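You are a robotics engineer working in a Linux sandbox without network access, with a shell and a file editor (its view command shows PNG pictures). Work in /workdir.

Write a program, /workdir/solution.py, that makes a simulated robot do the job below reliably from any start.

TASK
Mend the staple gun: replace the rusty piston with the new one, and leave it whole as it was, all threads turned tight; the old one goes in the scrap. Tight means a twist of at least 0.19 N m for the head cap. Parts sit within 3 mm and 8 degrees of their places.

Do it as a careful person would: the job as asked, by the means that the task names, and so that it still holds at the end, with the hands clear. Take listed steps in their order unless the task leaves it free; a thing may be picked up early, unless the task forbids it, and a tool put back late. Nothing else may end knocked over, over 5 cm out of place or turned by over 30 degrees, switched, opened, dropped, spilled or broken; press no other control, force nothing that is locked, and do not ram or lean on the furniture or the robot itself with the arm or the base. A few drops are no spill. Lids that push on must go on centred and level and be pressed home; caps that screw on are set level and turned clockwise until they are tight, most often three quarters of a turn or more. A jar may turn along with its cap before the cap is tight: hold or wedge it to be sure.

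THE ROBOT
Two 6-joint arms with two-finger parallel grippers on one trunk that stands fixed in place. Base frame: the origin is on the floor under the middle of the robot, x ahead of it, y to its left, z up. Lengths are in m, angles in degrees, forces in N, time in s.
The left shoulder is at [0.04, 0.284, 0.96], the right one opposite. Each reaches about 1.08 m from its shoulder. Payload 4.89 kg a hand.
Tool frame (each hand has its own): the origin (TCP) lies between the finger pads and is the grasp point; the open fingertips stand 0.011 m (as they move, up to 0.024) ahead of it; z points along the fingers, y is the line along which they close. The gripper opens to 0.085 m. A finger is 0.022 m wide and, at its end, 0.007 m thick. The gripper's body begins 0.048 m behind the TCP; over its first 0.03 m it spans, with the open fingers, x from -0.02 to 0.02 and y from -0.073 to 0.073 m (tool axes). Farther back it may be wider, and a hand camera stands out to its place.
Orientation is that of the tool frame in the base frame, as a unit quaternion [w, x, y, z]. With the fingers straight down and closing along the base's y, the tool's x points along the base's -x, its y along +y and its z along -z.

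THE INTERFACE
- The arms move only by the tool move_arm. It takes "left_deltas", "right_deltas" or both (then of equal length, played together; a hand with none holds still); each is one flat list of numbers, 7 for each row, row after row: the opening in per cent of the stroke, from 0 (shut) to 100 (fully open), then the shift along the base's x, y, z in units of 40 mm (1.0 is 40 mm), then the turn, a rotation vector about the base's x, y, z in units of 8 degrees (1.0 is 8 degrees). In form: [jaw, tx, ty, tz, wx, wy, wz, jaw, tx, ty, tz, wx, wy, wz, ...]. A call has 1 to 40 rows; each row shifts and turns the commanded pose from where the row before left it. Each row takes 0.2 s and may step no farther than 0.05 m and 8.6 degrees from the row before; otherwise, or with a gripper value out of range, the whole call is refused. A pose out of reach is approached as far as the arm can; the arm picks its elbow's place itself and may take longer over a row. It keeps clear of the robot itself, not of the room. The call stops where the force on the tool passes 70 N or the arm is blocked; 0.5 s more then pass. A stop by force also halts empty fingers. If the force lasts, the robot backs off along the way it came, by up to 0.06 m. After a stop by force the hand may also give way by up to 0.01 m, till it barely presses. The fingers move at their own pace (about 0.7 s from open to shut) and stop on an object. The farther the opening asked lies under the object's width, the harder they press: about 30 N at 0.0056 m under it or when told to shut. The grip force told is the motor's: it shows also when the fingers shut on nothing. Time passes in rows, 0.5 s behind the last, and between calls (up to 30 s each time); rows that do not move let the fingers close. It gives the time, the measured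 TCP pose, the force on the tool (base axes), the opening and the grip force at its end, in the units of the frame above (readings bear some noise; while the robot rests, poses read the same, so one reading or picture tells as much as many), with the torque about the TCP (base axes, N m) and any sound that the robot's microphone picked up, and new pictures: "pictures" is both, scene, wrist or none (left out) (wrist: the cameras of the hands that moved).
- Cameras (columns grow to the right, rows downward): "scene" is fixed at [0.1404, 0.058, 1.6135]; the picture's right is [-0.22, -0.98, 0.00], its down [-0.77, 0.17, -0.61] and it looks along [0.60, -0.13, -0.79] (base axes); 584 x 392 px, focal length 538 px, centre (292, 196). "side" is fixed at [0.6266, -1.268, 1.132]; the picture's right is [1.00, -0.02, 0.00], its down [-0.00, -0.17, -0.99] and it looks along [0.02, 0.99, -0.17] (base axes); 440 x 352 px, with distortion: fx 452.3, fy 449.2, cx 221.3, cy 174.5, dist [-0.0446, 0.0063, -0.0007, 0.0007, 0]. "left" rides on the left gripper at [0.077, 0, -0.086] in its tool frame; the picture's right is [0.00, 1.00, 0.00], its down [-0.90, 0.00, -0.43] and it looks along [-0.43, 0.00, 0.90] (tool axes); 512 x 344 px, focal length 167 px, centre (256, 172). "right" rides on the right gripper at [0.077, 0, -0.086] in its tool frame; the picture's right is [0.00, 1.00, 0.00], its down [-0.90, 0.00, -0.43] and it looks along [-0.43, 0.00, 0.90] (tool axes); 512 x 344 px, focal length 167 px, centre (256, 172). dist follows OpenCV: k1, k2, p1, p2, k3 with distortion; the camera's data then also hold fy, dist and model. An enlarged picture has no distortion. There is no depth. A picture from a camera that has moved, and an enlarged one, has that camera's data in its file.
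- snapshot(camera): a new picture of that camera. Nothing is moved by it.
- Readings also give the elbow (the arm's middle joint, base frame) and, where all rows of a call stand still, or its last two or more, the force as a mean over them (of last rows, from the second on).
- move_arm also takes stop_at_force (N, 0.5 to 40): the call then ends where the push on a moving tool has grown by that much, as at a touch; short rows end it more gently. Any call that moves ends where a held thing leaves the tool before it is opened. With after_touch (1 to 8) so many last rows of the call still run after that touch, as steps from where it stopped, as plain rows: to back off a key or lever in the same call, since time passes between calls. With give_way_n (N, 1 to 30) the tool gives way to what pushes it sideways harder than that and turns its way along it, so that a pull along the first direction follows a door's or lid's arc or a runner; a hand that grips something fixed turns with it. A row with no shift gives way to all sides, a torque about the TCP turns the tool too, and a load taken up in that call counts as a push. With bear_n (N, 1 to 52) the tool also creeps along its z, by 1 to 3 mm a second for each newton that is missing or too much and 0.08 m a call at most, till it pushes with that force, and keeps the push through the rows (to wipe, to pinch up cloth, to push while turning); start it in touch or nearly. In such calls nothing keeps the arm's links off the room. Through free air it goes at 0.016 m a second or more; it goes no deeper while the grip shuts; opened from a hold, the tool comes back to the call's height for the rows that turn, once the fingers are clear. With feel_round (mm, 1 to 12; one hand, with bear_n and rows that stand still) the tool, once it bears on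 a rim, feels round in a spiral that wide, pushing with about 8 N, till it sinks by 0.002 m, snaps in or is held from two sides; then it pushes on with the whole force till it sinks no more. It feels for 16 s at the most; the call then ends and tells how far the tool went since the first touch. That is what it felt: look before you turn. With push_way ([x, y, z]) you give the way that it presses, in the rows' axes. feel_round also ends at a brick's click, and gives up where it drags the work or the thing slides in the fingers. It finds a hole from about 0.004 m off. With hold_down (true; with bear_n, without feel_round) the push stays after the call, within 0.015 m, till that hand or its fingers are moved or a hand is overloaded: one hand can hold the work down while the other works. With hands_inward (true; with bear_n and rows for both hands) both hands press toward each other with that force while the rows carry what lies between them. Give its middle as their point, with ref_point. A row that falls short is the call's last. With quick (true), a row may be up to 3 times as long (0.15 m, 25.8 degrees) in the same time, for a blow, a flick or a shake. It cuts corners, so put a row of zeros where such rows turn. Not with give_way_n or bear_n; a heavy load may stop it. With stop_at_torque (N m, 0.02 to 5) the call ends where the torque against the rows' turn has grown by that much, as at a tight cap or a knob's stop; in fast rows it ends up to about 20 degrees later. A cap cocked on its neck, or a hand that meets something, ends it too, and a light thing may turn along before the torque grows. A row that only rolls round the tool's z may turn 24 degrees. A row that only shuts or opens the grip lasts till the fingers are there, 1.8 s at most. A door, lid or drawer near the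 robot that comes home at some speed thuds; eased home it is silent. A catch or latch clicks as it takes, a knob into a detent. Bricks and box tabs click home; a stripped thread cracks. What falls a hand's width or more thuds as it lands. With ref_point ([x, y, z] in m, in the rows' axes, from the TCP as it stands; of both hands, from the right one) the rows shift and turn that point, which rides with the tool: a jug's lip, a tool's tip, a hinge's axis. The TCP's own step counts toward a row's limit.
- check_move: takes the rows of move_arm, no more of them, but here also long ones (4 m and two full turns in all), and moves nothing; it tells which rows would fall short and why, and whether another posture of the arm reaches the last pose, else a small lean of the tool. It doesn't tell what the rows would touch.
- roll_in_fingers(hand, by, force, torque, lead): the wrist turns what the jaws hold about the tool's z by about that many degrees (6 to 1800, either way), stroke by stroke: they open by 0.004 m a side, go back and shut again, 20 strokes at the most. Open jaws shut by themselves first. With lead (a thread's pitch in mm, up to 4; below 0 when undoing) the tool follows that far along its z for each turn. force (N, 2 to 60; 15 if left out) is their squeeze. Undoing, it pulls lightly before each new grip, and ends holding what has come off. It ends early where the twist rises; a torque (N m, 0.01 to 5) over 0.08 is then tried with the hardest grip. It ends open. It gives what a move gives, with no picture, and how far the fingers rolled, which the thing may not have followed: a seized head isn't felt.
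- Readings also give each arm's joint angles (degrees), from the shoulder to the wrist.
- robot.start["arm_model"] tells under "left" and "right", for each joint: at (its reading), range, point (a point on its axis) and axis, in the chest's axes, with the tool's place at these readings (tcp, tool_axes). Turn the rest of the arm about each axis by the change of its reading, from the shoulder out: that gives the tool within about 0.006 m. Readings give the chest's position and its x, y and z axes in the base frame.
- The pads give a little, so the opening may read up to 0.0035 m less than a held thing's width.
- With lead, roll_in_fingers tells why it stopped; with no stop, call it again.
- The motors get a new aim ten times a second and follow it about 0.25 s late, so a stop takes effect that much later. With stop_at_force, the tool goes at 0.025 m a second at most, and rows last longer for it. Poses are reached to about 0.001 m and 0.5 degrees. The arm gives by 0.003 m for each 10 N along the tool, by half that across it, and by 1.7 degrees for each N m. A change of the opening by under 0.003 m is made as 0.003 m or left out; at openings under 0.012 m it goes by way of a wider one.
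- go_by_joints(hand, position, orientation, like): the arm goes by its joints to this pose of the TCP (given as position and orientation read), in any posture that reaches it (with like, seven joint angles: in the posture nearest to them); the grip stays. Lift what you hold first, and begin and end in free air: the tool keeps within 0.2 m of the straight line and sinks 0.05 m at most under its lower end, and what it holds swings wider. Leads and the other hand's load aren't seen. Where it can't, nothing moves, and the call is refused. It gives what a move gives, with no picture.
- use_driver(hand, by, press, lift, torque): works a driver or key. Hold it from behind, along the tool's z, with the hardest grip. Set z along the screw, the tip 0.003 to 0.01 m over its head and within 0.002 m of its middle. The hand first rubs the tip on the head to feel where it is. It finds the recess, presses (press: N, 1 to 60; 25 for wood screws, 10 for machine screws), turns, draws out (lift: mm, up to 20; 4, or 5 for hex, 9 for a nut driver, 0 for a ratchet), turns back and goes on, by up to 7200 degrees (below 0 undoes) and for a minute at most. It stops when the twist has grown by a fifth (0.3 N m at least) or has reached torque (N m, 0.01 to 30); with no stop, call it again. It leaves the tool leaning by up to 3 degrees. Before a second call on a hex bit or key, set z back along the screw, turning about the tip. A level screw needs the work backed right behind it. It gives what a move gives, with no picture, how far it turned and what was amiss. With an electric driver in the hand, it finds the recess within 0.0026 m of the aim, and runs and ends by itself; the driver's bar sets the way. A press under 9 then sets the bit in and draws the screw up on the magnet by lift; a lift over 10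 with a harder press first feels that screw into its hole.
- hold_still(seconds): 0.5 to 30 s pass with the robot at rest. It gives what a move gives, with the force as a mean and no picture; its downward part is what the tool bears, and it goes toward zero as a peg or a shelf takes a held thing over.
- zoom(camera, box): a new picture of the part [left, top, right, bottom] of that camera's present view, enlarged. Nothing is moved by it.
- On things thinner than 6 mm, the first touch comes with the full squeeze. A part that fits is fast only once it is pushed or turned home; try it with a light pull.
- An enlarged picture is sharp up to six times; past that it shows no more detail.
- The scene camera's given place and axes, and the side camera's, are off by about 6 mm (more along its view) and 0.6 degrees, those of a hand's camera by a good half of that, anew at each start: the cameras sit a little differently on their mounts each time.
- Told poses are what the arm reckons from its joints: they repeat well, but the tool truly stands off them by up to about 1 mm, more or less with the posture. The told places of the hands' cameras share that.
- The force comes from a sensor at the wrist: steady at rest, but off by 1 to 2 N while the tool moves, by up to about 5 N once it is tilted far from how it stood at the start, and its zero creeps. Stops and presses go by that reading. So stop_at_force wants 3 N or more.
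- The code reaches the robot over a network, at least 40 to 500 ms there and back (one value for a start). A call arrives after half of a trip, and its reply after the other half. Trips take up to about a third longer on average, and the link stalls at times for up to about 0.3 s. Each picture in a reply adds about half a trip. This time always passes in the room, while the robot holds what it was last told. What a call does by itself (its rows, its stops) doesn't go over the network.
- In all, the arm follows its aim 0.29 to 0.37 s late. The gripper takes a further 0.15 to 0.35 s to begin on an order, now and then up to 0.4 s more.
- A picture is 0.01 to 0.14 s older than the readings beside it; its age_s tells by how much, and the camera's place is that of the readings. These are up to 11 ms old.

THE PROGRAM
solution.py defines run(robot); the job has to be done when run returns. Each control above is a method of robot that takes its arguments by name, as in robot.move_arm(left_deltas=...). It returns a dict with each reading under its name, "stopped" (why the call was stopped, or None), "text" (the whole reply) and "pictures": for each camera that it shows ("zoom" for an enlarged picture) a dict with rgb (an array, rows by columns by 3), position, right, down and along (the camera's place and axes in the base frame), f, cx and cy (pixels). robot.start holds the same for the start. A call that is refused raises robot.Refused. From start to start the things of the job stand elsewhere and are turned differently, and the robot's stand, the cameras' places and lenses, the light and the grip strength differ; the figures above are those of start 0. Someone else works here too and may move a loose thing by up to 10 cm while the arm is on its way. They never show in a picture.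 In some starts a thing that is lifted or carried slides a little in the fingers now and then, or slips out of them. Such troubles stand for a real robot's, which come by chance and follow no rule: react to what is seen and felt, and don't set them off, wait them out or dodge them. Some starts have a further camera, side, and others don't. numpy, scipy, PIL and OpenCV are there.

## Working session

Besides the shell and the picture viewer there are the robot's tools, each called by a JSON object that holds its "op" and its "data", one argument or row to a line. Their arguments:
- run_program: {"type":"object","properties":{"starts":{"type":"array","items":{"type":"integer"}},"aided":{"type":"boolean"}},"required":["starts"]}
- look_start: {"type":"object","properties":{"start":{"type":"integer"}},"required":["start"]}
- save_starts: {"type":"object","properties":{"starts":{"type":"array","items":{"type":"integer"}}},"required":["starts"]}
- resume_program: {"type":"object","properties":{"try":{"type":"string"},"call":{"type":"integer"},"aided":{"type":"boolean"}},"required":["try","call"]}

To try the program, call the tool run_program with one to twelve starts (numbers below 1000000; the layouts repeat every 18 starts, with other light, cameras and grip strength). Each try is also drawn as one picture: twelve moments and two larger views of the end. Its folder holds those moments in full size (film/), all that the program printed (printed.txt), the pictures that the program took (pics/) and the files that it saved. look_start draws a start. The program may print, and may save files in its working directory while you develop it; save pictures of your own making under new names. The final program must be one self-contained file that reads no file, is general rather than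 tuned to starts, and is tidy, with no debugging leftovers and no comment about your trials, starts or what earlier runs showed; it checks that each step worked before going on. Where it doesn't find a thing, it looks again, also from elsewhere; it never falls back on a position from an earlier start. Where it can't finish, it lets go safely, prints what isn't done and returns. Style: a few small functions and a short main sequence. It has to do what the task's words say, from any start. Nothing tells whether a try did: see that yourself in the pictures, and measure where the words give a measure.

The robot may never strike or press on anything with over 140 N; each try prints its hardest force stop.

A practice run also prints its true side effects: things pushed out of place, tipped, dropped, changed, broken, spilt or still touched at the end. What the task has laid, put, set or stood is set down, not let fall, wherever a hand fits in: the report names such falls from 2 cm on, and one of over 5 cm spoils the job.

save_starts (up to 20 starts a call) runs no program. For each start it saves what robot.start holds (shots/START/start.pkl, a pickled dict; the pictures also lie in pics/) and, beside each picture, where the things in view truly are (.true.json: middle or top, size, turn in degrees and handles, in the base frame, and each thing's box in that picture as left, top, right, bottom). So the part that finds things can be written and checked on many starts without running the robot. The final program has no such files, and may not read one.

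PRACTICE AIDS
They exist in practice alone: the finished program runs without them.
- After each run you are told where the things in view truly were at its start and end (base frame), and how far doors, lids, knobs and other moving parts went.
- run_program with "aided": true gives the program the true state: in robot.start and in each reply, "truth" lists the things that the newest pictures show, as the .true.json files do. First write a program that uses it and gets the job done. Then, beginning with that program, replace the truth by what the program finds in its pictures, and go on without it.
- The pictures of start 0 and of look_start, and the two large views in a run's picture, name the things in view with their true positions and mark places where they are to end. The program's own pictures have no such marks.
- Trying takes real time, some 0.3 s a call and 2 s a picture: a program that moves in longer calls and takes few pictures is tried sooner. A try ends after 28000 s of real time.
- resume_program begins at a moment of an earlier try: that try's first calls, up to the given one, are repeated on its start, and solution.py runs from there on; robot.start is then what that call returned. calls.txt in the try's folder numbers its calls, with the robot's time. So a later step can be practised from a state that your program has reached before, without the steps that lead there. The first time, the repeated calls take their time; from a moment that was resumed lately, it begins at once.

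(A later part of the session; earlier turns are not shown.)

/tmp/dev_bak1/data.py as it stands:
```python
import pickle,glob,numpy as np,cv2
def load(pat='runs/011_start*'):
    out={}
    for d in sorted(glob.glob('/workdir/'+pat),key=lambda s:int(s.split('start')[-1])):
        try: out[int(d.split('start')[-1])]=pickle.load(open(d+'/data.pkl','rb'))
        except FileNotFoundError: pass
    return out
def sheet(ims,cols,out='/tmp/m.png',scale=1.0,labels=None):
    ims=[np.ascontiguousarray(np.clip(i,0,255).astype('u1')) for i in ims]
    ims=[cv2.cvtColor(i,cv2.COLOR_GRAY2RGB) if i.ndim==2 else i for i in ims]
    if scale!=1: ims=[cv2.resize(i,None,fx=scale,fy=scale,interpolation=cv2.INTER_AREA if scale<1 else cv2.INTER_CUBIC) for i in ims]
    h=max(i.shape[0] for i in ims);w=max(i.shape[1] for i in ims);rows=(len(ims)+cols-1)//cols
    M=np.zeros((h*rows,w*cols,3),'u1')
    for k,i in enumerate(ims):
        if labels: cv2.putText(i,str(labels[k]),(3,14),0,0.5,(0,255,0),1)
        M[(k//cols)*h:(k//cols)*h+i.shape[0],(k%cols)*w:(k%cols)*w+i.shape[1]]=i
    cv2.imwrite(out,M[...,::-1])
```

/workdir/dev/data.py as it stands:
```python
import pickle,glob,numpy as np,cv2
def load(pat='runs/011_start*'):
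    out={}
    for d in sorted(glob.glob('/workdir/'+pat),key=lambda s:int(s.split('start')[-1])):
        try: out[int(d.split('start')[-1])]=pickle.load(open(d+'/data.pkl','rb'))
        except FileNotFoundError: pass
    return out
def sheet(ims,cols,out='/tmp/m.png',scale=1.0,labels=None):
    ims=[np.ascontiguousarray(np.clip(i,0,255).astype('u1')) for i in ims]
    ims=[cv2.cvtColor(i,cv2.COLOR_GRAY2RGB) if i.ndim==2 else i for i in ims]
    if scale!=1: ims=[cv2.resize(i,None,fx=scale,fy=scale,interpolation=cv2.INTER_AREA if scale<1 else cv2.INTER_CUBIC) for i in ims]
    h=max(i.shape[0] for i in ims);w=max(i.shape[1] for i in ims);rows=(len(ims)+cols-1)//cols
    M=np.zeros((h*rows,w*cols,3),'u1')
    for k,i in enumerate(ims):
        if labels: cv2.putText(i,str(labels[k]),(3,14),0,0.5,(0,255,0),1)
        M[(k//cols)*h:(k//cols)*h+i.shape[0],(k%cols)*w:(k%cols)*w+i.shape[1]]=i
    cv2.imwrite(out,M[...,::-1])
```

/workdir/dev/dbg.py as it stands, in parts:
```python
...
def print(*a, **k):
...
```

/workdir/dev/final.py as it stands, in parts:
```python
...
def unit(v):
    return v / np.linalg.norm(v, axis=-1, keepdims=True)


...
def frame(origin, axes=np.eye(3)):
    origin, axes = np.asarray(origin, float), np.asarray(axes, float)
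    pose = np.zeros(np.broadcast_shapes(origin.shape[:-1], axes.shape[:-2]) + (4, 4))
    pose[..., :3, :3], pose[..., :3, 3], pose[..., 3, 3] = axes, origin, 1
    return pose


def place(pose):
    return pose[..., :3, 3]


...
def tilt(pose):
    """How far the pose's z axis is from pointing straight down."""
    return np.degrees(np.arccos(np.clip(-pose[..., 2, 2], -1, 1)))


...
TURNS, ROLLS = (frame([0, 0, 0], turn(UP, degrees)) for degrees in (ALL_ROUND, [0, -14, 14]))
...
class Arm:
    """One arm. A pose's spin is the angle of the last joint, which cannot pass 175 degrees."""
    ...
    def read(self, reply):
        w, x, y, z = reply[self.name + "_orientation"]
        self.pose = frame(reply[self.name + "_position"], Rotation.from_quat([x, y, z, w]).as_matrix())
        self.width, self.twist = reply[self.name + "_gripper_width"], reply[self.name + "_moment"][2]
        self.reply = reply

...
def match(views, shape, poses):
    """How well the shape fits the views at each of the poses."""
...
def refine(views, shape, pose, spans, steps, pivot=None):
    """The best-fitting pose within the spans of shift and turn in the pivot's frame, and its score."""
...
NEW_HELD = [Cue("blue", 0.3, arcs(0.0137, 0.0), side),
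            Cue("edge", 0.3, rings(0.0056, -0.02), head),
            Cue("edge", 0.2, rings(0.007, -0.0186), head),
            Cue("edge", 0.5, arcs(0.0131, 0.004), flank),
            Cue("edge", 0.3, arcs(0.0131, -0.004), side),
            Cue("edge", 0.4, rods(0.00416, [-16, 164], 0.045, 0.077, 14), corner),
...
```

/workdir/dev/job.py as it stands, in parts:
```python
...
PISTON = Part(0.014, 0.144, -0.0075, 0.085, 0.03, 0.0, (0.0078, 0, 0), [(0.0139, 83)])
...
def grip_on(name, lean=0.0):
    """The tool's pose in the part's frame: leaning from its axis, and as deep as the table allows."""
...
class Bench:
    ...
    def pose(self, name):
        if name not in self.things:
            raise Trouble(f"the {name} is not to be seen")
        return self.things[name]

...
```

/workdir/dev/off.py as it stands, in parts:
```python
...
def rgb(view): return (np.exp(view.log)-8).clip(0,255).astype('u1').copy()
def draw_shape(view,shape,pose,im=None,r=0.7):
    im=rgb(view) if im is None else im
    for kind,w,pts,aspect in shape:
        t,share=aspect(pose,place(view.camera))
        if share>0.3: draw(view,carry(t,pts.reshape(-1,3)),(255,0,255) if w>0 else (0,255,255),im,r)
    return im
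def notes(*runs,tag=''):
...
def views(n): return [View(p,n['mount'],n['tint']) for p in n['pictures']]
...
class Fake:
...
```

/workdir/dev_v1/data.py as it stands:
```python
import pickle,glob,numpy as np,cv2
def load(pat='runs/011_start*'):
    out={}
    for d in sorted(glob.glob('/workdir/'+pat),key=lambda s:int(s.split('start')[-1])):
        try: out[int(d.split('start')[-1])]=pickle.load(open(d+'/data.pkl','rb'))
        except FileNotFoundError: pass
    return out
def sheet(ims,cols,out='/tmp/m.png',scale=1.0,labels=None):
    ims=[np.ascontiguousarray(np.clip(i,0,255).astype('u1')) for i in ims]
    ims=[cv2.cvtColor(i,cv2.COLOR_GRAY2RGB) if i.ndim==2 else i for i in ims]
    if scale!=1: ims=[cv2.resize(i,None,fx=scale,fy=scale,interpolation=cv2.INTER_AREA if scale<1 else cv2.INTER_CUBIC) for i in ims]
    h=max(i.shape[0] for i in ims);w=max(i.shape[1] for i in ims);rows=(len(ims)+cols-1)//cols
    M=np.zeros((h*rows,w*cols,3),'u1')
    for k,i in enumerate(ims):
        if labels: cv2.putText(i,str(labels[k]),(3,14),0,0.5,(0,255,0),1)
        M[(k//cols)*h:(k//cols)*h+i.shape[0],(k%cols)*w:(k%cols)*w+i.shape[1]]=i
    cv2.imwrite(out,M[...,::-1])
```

{"op": "run_program", "data": {
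  "starts": [6000,6001,6002,6003,6004,6005,6006,6007,6008,6009,6010,6011],
  "aided": true
}}

```text
start 6000: the program ran to its end; ended at 444 s after 189 calls; force stops 0; side effects: none; picture: runs/043_start6000/film.png
truly, at the start (base frame, m): new piston middle [0.666, 0.235, 0.75], turned 122.0 degrees; head cap middle [0.649, 0.14, 0.907], turned -45.0 degrees; scrap top [0.86, -0.124, 0.744], turned -21.0 degrees; piston holder middle [0.473, 0.163, 0.779], turned -46.0 degrees
truly, at the end (base frame, m): new piston middle [0.649, 0.14, 0.855], turned 125.0 degrees; head cap middle [0.649, 0.14, 0.907], turned 82.0 degrees; rusty piston middle [0.861, -0.125, 0.754], turned 44.0 degrees; scrap top [0.86, -0.124, 0.744], turned -21.0 degrees

start 6001: the program ran to its end; ended at 465 s after 187 calls; force stops 0; side effects: none; picture: runs/043_start6001/film.png
truly, at the start (base frame, m): new piston middle [0.508, 0.193, 0.75], turned -20.0 degrees; head cap middle [0.408, 0.19, 0.907], turned -90.0 degrees; scrap top [0.419, -0.198, 0.744], turned -65.0 degrees; scrap tray middle [0.419, -0.198, 0.755], turned -65.0 degrees
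truly, at the end (base frame, m): new piston middle [0.408, 0.19, 0.855], turned -90.0 degrees; head cap middle [0.408, 0.19, 0.907], turned 10.0 degrees; rusty piston middle [0.413, -0.216, 0.753], turned -43.0 degrees; scrap top [0.419, -0.198, 0.744], turned -65.0 degrees; brown swatch middle [0.373, -0.58, 0.756], turned -90.0 degrees

start 6002: the program ran to its end; ended at 478 s after 219 calls; force stops 0; side effects: none; picture: runs/043_start6002/film.png
truly, at the start (base frame, m): new piston middle [0.719, -0.133, 0.75], turned 165.0 degrees; head cap middle [0.72, -0.001, 0.907], turned -45.0 degrees; scrap top [0.89, -0.257, 0.744], turned -68.0 degrees; piston holder middle [0.53, 0.075, 0.779], turned -73.0 degrees
truly, at the end (base frame, m): new piston middle [0.72, -0.001, 0.855], turned 134.0 degrees; head cap middle [0.72, -0.001, 0.907], turned 79.0 degrees; rusty piston middle [0.895, -0.245, 0.754], turned -17.0 degrees; scrap top [0.89, -0.257, 0.744], turned -68.0 degrees
89 the cap slipped out of the fingers

start 6003: the program ran to its end; ended at 402 s after 180 calls; force stops 0; side effects: none; picture: runs/043_start6003/film.png
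truly, at the start (base frame, m): new piston middle [0.384, -0.182, 0.75], turned 146.0 degrees; head cap middle [0.458, -0.41, 0.907], turned -90.0 degrees; scrap top [0.48, -0.796, 0.744], turned -62.0 degrees; leaflet middle [0.639, -0.42, 0.873], turned -88.0 degrees; piston holder middle [0.481, -0.308, 0.779], turned -98.0 degrees
truly, at the end (base frame, m): new piston middle [0.458, -0.41, 0.855], turned -90.0 degrees; head cap middle [0.458, -0.41, 0.907], turned -138.0 degrees; rusty piston middle [0.488, -0.783, 0.754], turned -173.0 degrees; scrap top [0.48, -0.796, 0.744], turned -62.0 degrees

start 6004: the program ran to its end; ended at 417 s after 185 calls; force stops 0; side effects: none; picture: runs/043_start6004/film.png
truly, at the start (base frame, m): new piston middle [0.473, -0.209, 0.75], turned -102.0 degrees; head cap middle [0.508, -0.36, 0.907], turned -90.0 degrees; scrap top [0.457, -0.696, 0.744], turned -66.0 degrees; scrap tray middle [0.457, -0.696, 0.755], turned -66.0 degrees; piston holder middle [0.412, -0.282, 0.779], turned -77.0 degrees
truly, at the end (base frame, m): new piston middle [0.508, -0.36, 0.855], turned -91.0 degrees; head cap middle [0.508, -0.36, 0.907], turned 19.0 degrees; rusty piston middle [0.452, -0.711, 0.754], turned -144.0 degrees; scrap top [0.457, -0.696, 0.744], turned -66.0 degrees

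start 6005: the program ran to its end; ended at 404 s after 183 calls; force stops 0; side effects: none; picture: runs/043_start6005/film.png
truly, at the start (base frame, m): new piston middle [0.573, -0.128, 0.75], turned 89.0 degrees; head cap middle [0.558, -0.31, 0.907], turned -90.0 degrees; scrap top [0.533, -0.663, 0.744], turned -120.0 degrees; piston holder middle [0.466, -0.222, 0.779], turned -121.0 degrees; scrap tray middle [0.533, -0.663, 0.755], turned -120.0 degrees
truly, at the end (base frame, m): new piston middle [0.558, -0.31, 0.855], turned -90.0 degrees; head cap middle [0.558, -0.31, 0.907], turned 72.0 degrees; rusty piston middle [0.537, -0.677, 0.754], turned 154.0 degrees; scrap top [0.533, -0.663, 0.744], turned -120.0 degrees

start 6006: the program ran to its end; ended at 424 s after 192 calls; force stops 0; side effects: none; picture: runs/043_start6006/film.png
truly, at the start (base frame, m): new piston middle [0.595, -0.083, 0.75], turned 81.0 degrees; head cap middle [0.684, -0.037, 0.907], turned -45.0 degrees; scrap top [0.952, -0.319, 0.744], turned -48.0 degrees; piston holder middle [0.589, 0.075, 0.779], turned -24.0 degrees
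truly, at the end (base frame, m): new piston middle [0.685, -0.037, 0.855], turned -46.0 degrees; head cap middle [0.684, -0.037, 0.907], turned 0.0 degrees; rusty piston middle [0.971, -0.321, 0.753], turned -71.0 degrees; scrap top [0.952, -0.319, 0.744], turned -48.0 degrees

start 6007: the program ran to its end; ended at 408 s after 184 calls; force stops 0; side effects: none; picture: runs/043_start6007/film.png
truly, at the start (base frame, m): new piston middle [0.687, 0.124, 0.753], turned 90.0 degrees; head cap middle [0.649, 0.069, 0.907], turned -45.0 degrees; scrap top [0.839, -0.17, 0.744], turned -49.0 degrees; piston holder middle [0.566, 0.25, 0.779], turned -39.0 degrees
truly, at the end (base frame, m): new piston middle [0.649, 0.07, 0.855], turned 133.0 degrees; head cap middle [0.649, 0.069, 0.907], turned 58.0 degrees; rusty piston middle [0.863, -0.18, 0.754], turned -105.0 degrees; scrap top [0.839, -0.17, 0.744], turned -49.0 degrees

start 6008: the program ran to its end; ended at 466 s after 191 calls; force stops 0; side effects: none; picture: runs/043_start6008/film.png
truly, at the start (base frame, m): new piston middle [0.754, 0.11, 0.75], turned 71.0 degrees; head cap middle [0.72, -0.001, 0.907], turned -45.0 degrees; scrap top [0.952, -0.26, 0.744], turned -48.0 degrees; piston holder middle [0.597, 0.047, 0.779], turned -65.0 degrees
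truly, at the end (base frame, m): new piston middle [0.72, -0.001, 0.855], turned 135.0 degrees; head cap middle [0.72, -0.001, 0.907], turned 86.0 degrees; rusty piston middle [0.965, -0.26, 0.754], turned 61.0 degrees; scrap top [0.952, -0.26, 0.744], turned -48.0 degrees

start 6009: the program ran to its end; ended at 400 s after 191 calls; force stops 0; side effects: none; picture: runs/043_start6009/film.png
truly, at the start (base frame, m): new piston middle [0.5, 0.078, 0.75], turned 69.0 degrees; head cap middle [0.649, -0.001, 0.907], turned -45.0 degrees; scrap top [0.91, -0.157, 0.744], turned -54.0 degrees; piston holder middle [0.504, 0.12, 0.779], turned -7.0 degrees
truly, at the end (base frame, m): new piston middle [0.649, -0.002, 0.855], turned -46.0 degrees; head cap middle [0.649, -0.001, 0.907], turned 42.0 degrees; rusty piston middle [0.929, -0.16, 0.753], turned -4.0 degrees; scrap top [0.91, -0.157, 0.744], turned -54.0 degrees

start 6010: the program ran to its end; ended at 717 s after 343 calls; force stops 0; side effects: none; picture: runs/043_start6010/film.png
truly, at the start (base frame, m): new piston middle [0.441, -0.192, 0.75], turned 86.0 degrees; head cap middle [0.458, -0.31, 0.907], turned -90.0 degrees; scrap top [0.494, -0.612, 0.744], turned -95.0 degrees; piston holder middle [0.507, -0.119, 0.779], turned -63.0 degrees; scrap tray middle [0.494, -0.612, 0.755], turned -95.0 degrees
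truly, at the end (base frame, m): new piston middle [0.655, -0.338, 0.749], turned -30.0 degrees; head valve middle [0.588, -0.26, 0.753], turned -29.0 degrees; valve spring middle [0.588, -0.26, 0.768], turned -29.0 degrees; head cap middle [0.608, -0.38, 0.765], turned 18.0 degrees; rusty piston middle [0.484, -0.603, 0.754], turned 35.0 degrees; scrap top [0.494, -0.612, 0.744], turned -95.0 degrees
181 the new piston does not go in; 225 the holder is not where it was expected; 247 there is no room to move the new piston; 269 there is no room to move the new piston; 291 there is no room to move the new piston; 313 there is no room to move the new piston;

start 6011: the program ran to its end; ended at 444 s after 190 calls; force stops 0; side effects: none; picture: runs/043_start6011/film.png
truly, at the start (base frame, m): new piston middle [0.332, -0.291, 0.75], turned -62.0 degrees; head cap middle [0.408, -0.41, 0.907], turned -90.0 degrees; scrap top [0.397, -0.71, 0.744], turned -94.0 degrees; scrap tray middle [0.397, -0.71, 0.755], turned -94.0 degrees; piston holder middle [0.514, -0.289, 0.779], turned -78.0 degrees
truly, at the end (base frame, m): new piston middle [0.408, -0.41, 0.855], turned 90.0 degrees; head cap middle [0.408, -0.41, 0.907], turned 47.0 degrees; rusty piston middle [0.408, -0.706, 0.754], turned 158.0 degrees; scrap top [0.397, -0.71, 0.744], turned -94.0 degrees
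```

```bash
cd /workdir && f(){ awk -v a=$2 -v b=$3 '{n=$1; sub("#","",n); if(n+0>0) cur=n+0} cur>=a && cur<=b' runs/043_start$1/log.txt | cut -c1-132; echo; }; grep '^#' runs/043_start6010/log.txt | sed -n '5,40p' | grep -v 'cap\|valve\|spring\|overview' | cut -c1-140; f 6010 105 118 | grep -v 'rusty\|swatch'; f 6000 113 132 | grep -v 'rusty\|swatch'
```

```text
#37 plan new piston right holder [ 0.507  -0.1194  0.8226] tilt 0 lean 66 merit -0.014 ways 19 cpu 0
#40 confirm new piston [ 0.4699 -0.1943  0.7545] tilt 83.0 scores [0.81]
#45 check_grip new piston [ 0.5067 -0.1209  0.9186] tilt 2.6 scores [1.39 1.1  1.06 1.06 1.39]
#46 confirm holder [ 0.5057 -0.12    0.7406] tilt 180.0 scores [0.97]
#92 plan rusty piston right tray [ 0.4957 -0.6304  0.7585] tilt 83 lean 45 merit 0.014 ways 30 cpu 4
#99 confirm tray [ 0.4899 -0.6157  0.7406] tilt 180.0 scores [1.]
#104 confirm rusty piston [ 0.4945 -0.6312  0.7585] tilt 83.0 scores [0.81]
#106 confirm new piston [ 0.506  -0.1189  0.8226] tilt 0.0 scores [0.84]
#111 check_grip new piston [ 0.4579 -0.3064  0.9769] tilt 29.5 scores [1.   1.   0.16]
#129 check_grip new piston [ 0.4597 -0.3109  0.993 ] tilt 2.1 scores [0.94 0.82 1.   0.79 1.01]
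#147 check_grip new piston [ 0.4582 -0.3106  0.9845] tilt 0.4 scores [0.92 0.95 1.04 0.88 1.05]
#165 check_grip new piston [ 0.4574 -0.3105  0.9825] tilt 0.4 scores [0.9  0.94 1.01 0.85 1.03]
#181 !!! Trouble: the new piston does not go in
#203 plan new piston right holder [ 0.5072 -0.1192  0.8226] tilt 0 lean 31 merit -0.003 ways 1 cpu 0
#205 check_grip new piston [ 0.5058 -0.1204  0.922 ] tilt 2.6 scores [0.91 0.87 0.99 0.89 1.02]
#206 confirm holder [ 0.5136 -0.1136  0.7406] tilt 180.0 scores [0.45]
#224 check_grip new piston [ 0.5141 -0.1133  0.9204] tilt 0.2 scores [0.91 0.91 0.99 0.93 1.03]
#225 confirm holder  scores [0.36]
#225 !!! Trouble: the holder is not where it was expected
#247 !!! Trouble: there is no room to move the new piston
  105 t251 r n28 j35 [ 0.5042 -0.1202  0.8887] F [-0.2  0.  -0.2] Mz 0.03 w 0.0302 g 0.0
#106 confirm new piston [ 0.506  -0.1189  0.8226] tilt 0.0 scores [0.84]
  107 t253 r n1 j35 [ 0.5056 -0.1197  0.8832] F [-0.1  0.  -0.3] Mz 0.03 w 0.0302 g 0.0
  108 t255 r n8 j35 _force=6 [ 0.5049 -0.1194  0.8539] F [-0.1  0.  -0.3] Mz 0.03 w 0.0302 g 0.2
  109 t257 r n2 j0 [ 0.505  -0.1194  0.8539] F [ 0.7  0.1 -0.2] Mz 0.03 w 0.0137 g 39.6
  110 t260 r n10 j0 [ 0.4564 -0.3112  1.0129] F [-0.3  0.2 -1. ] Mz 0.02 w 0.0137 g 39.9
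     truth new piston [0.458, -0.31, 0.952] 77.0 1 [-1.6 -1.2 60.9]
#111 check_grip new piston [ 0.4579 -0.3064  0.9769] tilt 29.5 scores [1.   1.   0.16]
  112 t269 r n24 j0 [ 0.4576 -0.3256  1.0109] F [-0.5  0.6 -1.4] Mz -0.04 w 0.0137 g 40.3
     truth new piston [0.458, -0.296, 0.958] -108.0 30 [-0.9 -1.  60.6]
  113 t270 r n1 j0 [ 0.4573 -0.3251  1.0061] F [-0.5  1.1 -1.3] Mz -0.02 w 0.0137 g 39.2
     truth new piston [0.458, -0.295, 0.954] -107.0 30 [-0.  -0.7 60.2]
  114 t277 r n40 j0 _force=4.0 [ 0.4583 -0.3244  0.9326] F [-0.2  1.3 -1.1] Mz -0.02 w 0.0137 g 39.8 stopped in row 33 (right hand):
     truth new piston [0.461, -0.286, 0.887] -109.0 46 [10.5  0.5 58.7]
  115 t278 r n1 j0 [ 0.4592 -0.3248  0.9357] F [-0.4  0.7 -1.6] Mz -0.04 w 0.0137 g 39.4
     truth new piston [0.461, -0.286, 0.89] -109.0 46 [10.8 -0.2 59. ]
  116 t280 r n14 j0 _force=4.0 [ 0.4597 -0.3245  0.9319] F [-0.2  0.8 -1.2] Mz -0.02 w 0.0137 g 39.8 stopped in row 4 (right hand): 
     truth new piston [0.462, -0.286, 0.886] -109.0 46 [10.3  0.2 59.1]
  117 t281 r n1 j0 [ 0.4584 -0.3243  0.9346] F [ 0.1  0.7 -1.6] Mz -0.01 w 0.0137 g 39.8
     truth new piston [0.461, -0.285, 0.889] -109.0 46 [11.1  0.5 59.2]
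  118 t283 r n14 j0 _force=4.0 [ 0.4594 -0.3234  0.9309] F [-0.2  2.  -0.7] Mz -0.04 w 0.0137 g 39.9 stopped in row 4 (right hand): 
     truth new piston [0.462, -0.285, 0.885] -109.0 46 [10.   0.5 59.1]

  113 t274 l n32 j35 [0.4717 0.1629 0.8875] F [ 0.8 -0.7  0.2] Mz -0.01 w 0.0297 g 0.0
#114 confirm new piston [0.4727 0.1628 0.8224] tilt 0.0 scores [0.87]
  115 t276 l n1 j35 [0.4719 0.1624 0.8828] F [0.1 0.  0.7] Mz 0.0 w 0.0297 g 0.1
  116 t278 l n8 j35 _force=6 [0.4718 0.1624 0.8536] F [ 0.3 -0.3  1. ] Mz 0.02 w 0.0297 g 0.1
  117 t280 l n2 j0 [0.4718 0.1625 0.8539] F [ 0.6 -0.2  1.2] Mz 0.01 w 0.0135 g 28.4
     truth new piston [0.473, 0.162, 0.793] 144.0 0 [-1.3  0.3 60.9]
  118 t283 l n10 j0 [0.647  0.1398 1.0127] F [-0.2 -0.7  0.5] Mz 0.0 w 0.0135 g 28.4
     truth new piston [0.648, 0.139, 0.952] 145.0 0 [-1.3 -0.1 60.7]
     truth new piston [0.649, 0.14, 0.952] 145.0 0 
#119 check_grip new piston [0.6477 0.1398 0.9797] tilt 0.7 scores [1.27 1.32 0.22]
  120 t287 l n2 j0 [0.647  0.1402 1.0104] F [ 0.3 -0.3  0.4] Mz 0.0 w 0.0135 g 28.9
     truth new piston [0.648, 0.14, 0.949] 133.0 0 [-1.2  0.3 61.4]
  121 t289 l n1 j0 [0.6472 0.1404 1.0051] F [ 0.1 -0.2  0.9] Mz -0.01 w 0.0135 g 29.0
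     truth new piston [0.648, 0.14, 0.944] 133.0 0 [-1.3  0.1 61.1]
  122 t297 l n40 j0 _force=4.0 [0.6473 0.1398 0.916 ] F [ 0.7 -0.5  1.8] Mz 0.0 w 0.0135 g 28.9 stopped in row 40 (left hand): touch
     truth new piston [0.649, 0.139, 0.855] 132.0 0 [-2.1  0.5 61. ]
  123 t300 l n9 j0 [0.6471 0.1397 0.916 ] F [ 0.5 -0.4  1. ] Mz -0.05 w 0.0141 g 29.0
     truth new piston [0.649, 0.14, 0.855] 148.0 0 [-2.1  0.8 61. ]
  124 t302 l n5 j0 [0.6471 0.1398 0.9159] F [ 0.2 -0.6  1.2] Mz 0.02 w 0.0135 g 28.8
  125 t304 l n2 j35 [0.6471 0.1399 0.9159] F [ 0.5 -0.4  1.2] Mz -0.02 w 0.0297 g 0.1
  126 t305 l n1 j35 [0.6473 0.14   0.951 ] F [0.1 0.  0.7] Mz -0.04 w 0.0297 g 0.0
#127 confirm new piston [0.6476 0.1399 0.8844] tilt 0.0 scores [0.87]
  128 t307 l n2 j60 [0.6473 0.14   0.9512] F [ 0.3 -0.2  0.6] Mz -0.04 w 0.0507 g 0.1
  129 t310 l n9 j60 [0.8383 0.15   0.8015] F [ 0.3 -0.3  1. ] Mz -0.01 w 0.0507 g 0.1
#130 confirm valve [0.8382 0.1505 0.7504] tilt 0.0 scores [0.87]
  131 t312 l n1 j60 [0.8383 0.1499 0.7959] F [ 0.6 -0.4  0.2] Mz 0.0 w 0.0507 g 0.0
  132 t314 l n8 j60 _force=6 [0.8383 0.1507 0.7659] F [ 0.1 -0.1  1. ] Mz 0.01 w 0.0507 g 0.0
```

```bash
cd /workdir && cat > /tmp/b.py <<'E'
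import glob,re
for f in sorted(glob.glob('/workdir/runs/03[678]*/log.txt')+glob.glob('/workdir/runs/04*/log.txt')):
    k=f.split('start')[1].split('/')[0]; L=open(f).read().split('\n'); calls=[]; yaw=None
    for l in L:
        m=re.match(r'  (\d+) t\d+ . n(\d+) j(\d+).*Mz (\S+) w (\S+) g (\S+)',l)
        if m: calls.append([int(m[2]),int(m[3]),float(m[4]),float(m[5]),float(m[6]),yaw,'_force' in l,None]); continue
        m=re.match(r'     truth new piston \[.*, (\S+)\] (\S+) (\d+)',l)
        if m and calls: yaw=float(m[2]); calls[-1][5]=yaw; calls[-1][7]=float(m[1])
    for i in range(len(calls)-4):
        c=calls[i:i+4]
        if c[0][6] and [x[1] for x in c]==[0,0,0,35] and not c[1][6] and not c[2][6] and c[2][0]==5 and c[0][5] is not None:
            g=-45 if min(abs((c[0][5]+45+90)%180-90),99)<22 else -90
            print(k,'g',int(c[0][4]),'w',*[int(x[3]*1e4) for x in c[:3]],'yaw',*[int((x[5]-g+90)%180-90) for x in c[:2]],'M',c[1][2],end=' | ')
E
python3 /tmp/b.py; cat > /tmp/a.py <<'E'
exec(open('/workdir/dev/off.py').read())
N=notes('043_start6010',tag='check_grip new')[1:3]
n=N[0]; v=views(n)[0]; g=grip_on('new piston')@TURNS[6]
tr=n['tool']@inv(g)
a=Arm(Fake(),'right'); a.mount,a.tint,a.pose=n['mount'],n['tint'],n['tool']; a.look=lambda *x:v
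along, across = tr[:3, 2], unit(np.cross(a.pose[:3, 1], tr[:3, 2]))
pivot = frame(place(tr) + (PISTON.reach - 0.006) * along, np.stack([across, np.cross(along, across), along], 1))
p,s=refine([v],NEW_HELD,tr,[0, 0.001, 0.008, 2.5, 16, 0], [0, 0.0005, 0.001, 0.5, 1, 0],pivot)
p2,s2=refine([v],NEW_HELD,p,[0.0005, 0.0005, 0.002, 2.5, 2.5, 90], [0.0005, 0.0005, 0.002, 0.5, 0.5, 10],p)
print('\n',tilt(p),s,tilt(p2),s2,[round(f[1],2) for f in n['fits']])
sheet([rgb(v),draw_shape(v,NEW_HELD,n['pose']),draw_shape(v,NEW_HELD,p2)],3)
E
python3 /tmp/a.py
```

```text
1001 g 29 w 141 141 141 yaw 1 1 M -0.06 | 1002 g 27 w 139 136 136 yaw -2 13 M -0.05 | 1010 g 45 w 136 140 140 yaw 0 14 M -0.07 | 1012 g 40 w 137 139 139 yaw -1 -1 M -0.08 | 1013 g 26 w 136 141 141 yaw -2 13 M -0.06 | 1014 g 32 w 135 140 140 yaw -2 -2 M -0.06 | 14 g 22 w 137 140 140 yaw -1 -1 M -0.07 | 204 g 26 w 137 141 141 yaw 1 1 M -0.03 | 1013 g 26 w 136 141 141 yaw -4 13 M -0.07 | 1015 g 33 w 139 139 139 yaw -3 -14 M 0.11 | 1016 g 25 w 139 139 139 yaw -4 -4 M -0.04 | 1017 g 42 w 140 136 140 yaw -1 -1 M -0.06 | 1018 g 41 w 140 136 136 yaw 3 3 M -0.06 | 1019 g 31 w 140 140 140 yaw -1 -14 M 0.08 | 1020 g 32 w 137 140 140 yaw -2 13 M -0.05 | 1021 g 27 w 136 139 139 yaw 0 12 M -0.03 | 1022 g 30 w 135 140 140 yaw -1 -1 M -0.05 | 1023 g 44 w 135 140 140 yaw -2 -2 M -0.12 | 1013 g 27 w 136 141 141 yaw 1 1 M -0.04 | 1023 g 44 w 135 140 140 yaw -2 -2 M -0.08 | 1024 g 28 w 136 139 139 yaw -3 -3 M -0.03 | 1025 g 40 w 136 139 139 yaw 3 3 M -0.06 | 1027 g 26 w 139 137 137 yaw -3 -3 M -0.03 | 1028 g 30 w 136 140 140 yaw 2 2 M -0.06 | 1029 g 25 w 140 136 136 yaw -3 13 M -0.04 | 1030 g 33 w 140 136 136 yaw -1 -1 M -0.07 | 1031 g 33 w 135 140 140 yaw 1 1 M -0.05 | 1032 g 35 w 136 139 139 yaw 1 1 M -0.02 | 1033 g 27 w 141 141 141 yaw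 2 2 M -0.06 | 5407 g 29 w 136 140 140 yaw -1 -1 M -0.04 | 5412 g 38 w 137 140 140 yaw -1 -1 M -0.06 | 5413 g 40 w 135 140 140 yaw -1 -1 M -0.07 | 5414 g 37 w 141 137 137 yaw 0 0 M -0.05 | 5415 g 33 w 135 140 140 yaw 0 13 M -0.09 | 5416 g 31 w 140 140 140 yaw -2 12 M -0.04 | 5417 g 24 w 141 141 141 yaw 2 2 M -0.04 | 5420 g 43 w 140 137 137 yaw 1 14 M -0.09 | 5423 g 28 w 136 140 140 yaw -3 -3 M -0.08 | 5425 g 45 w 135 139 139 yaw -1 -1 M -0.08 | 5426 g 33 w 137 141 141 yaw -2 -2 M -0.05 | 5429 g 35 w 141 137 137 yaw -1 -1 M -0.06 | 5443 g 25 w 140 140 140 yaw 1 1 M -0.06 | 6000 g 28 w 135 141 135 yaw -3 13 M -0.05 | 6001 g 38 w 136 140 140 yaw -3 14 M -0.05 | 6002 g 24 w 136 140 140 yaw 2 12 M -0.01 | 6003 g 25 w 140 140 140 yaw 2 13 M -0.08 | 6004 g 29 w 141 141 141 yaw 1 1 M -0.06 | 6005 g 34 w 141 136 136 yaw 0 13 M -0.06 | 6006 g 31 w 137 141 141 yaw 1 13 M -0.03 | 6007 g 30 w 135 139 139 yaw 3 3 M -0.06 | 6008 g 37 w 139 136 136 yaw -1 -1 M -0.03 | 6009 g 42 w 136 140 140 yaw 0 14 M -0.07 | 6011 g 41 w 136 141 141 yaw 0 0 M -0.12 | 
 1.2758430131220473 1.075012187502837 1.250689589108717 1.0785312507633864 [np.float64(1.0), np.float64(1.0), np.float64(0.16)]
```

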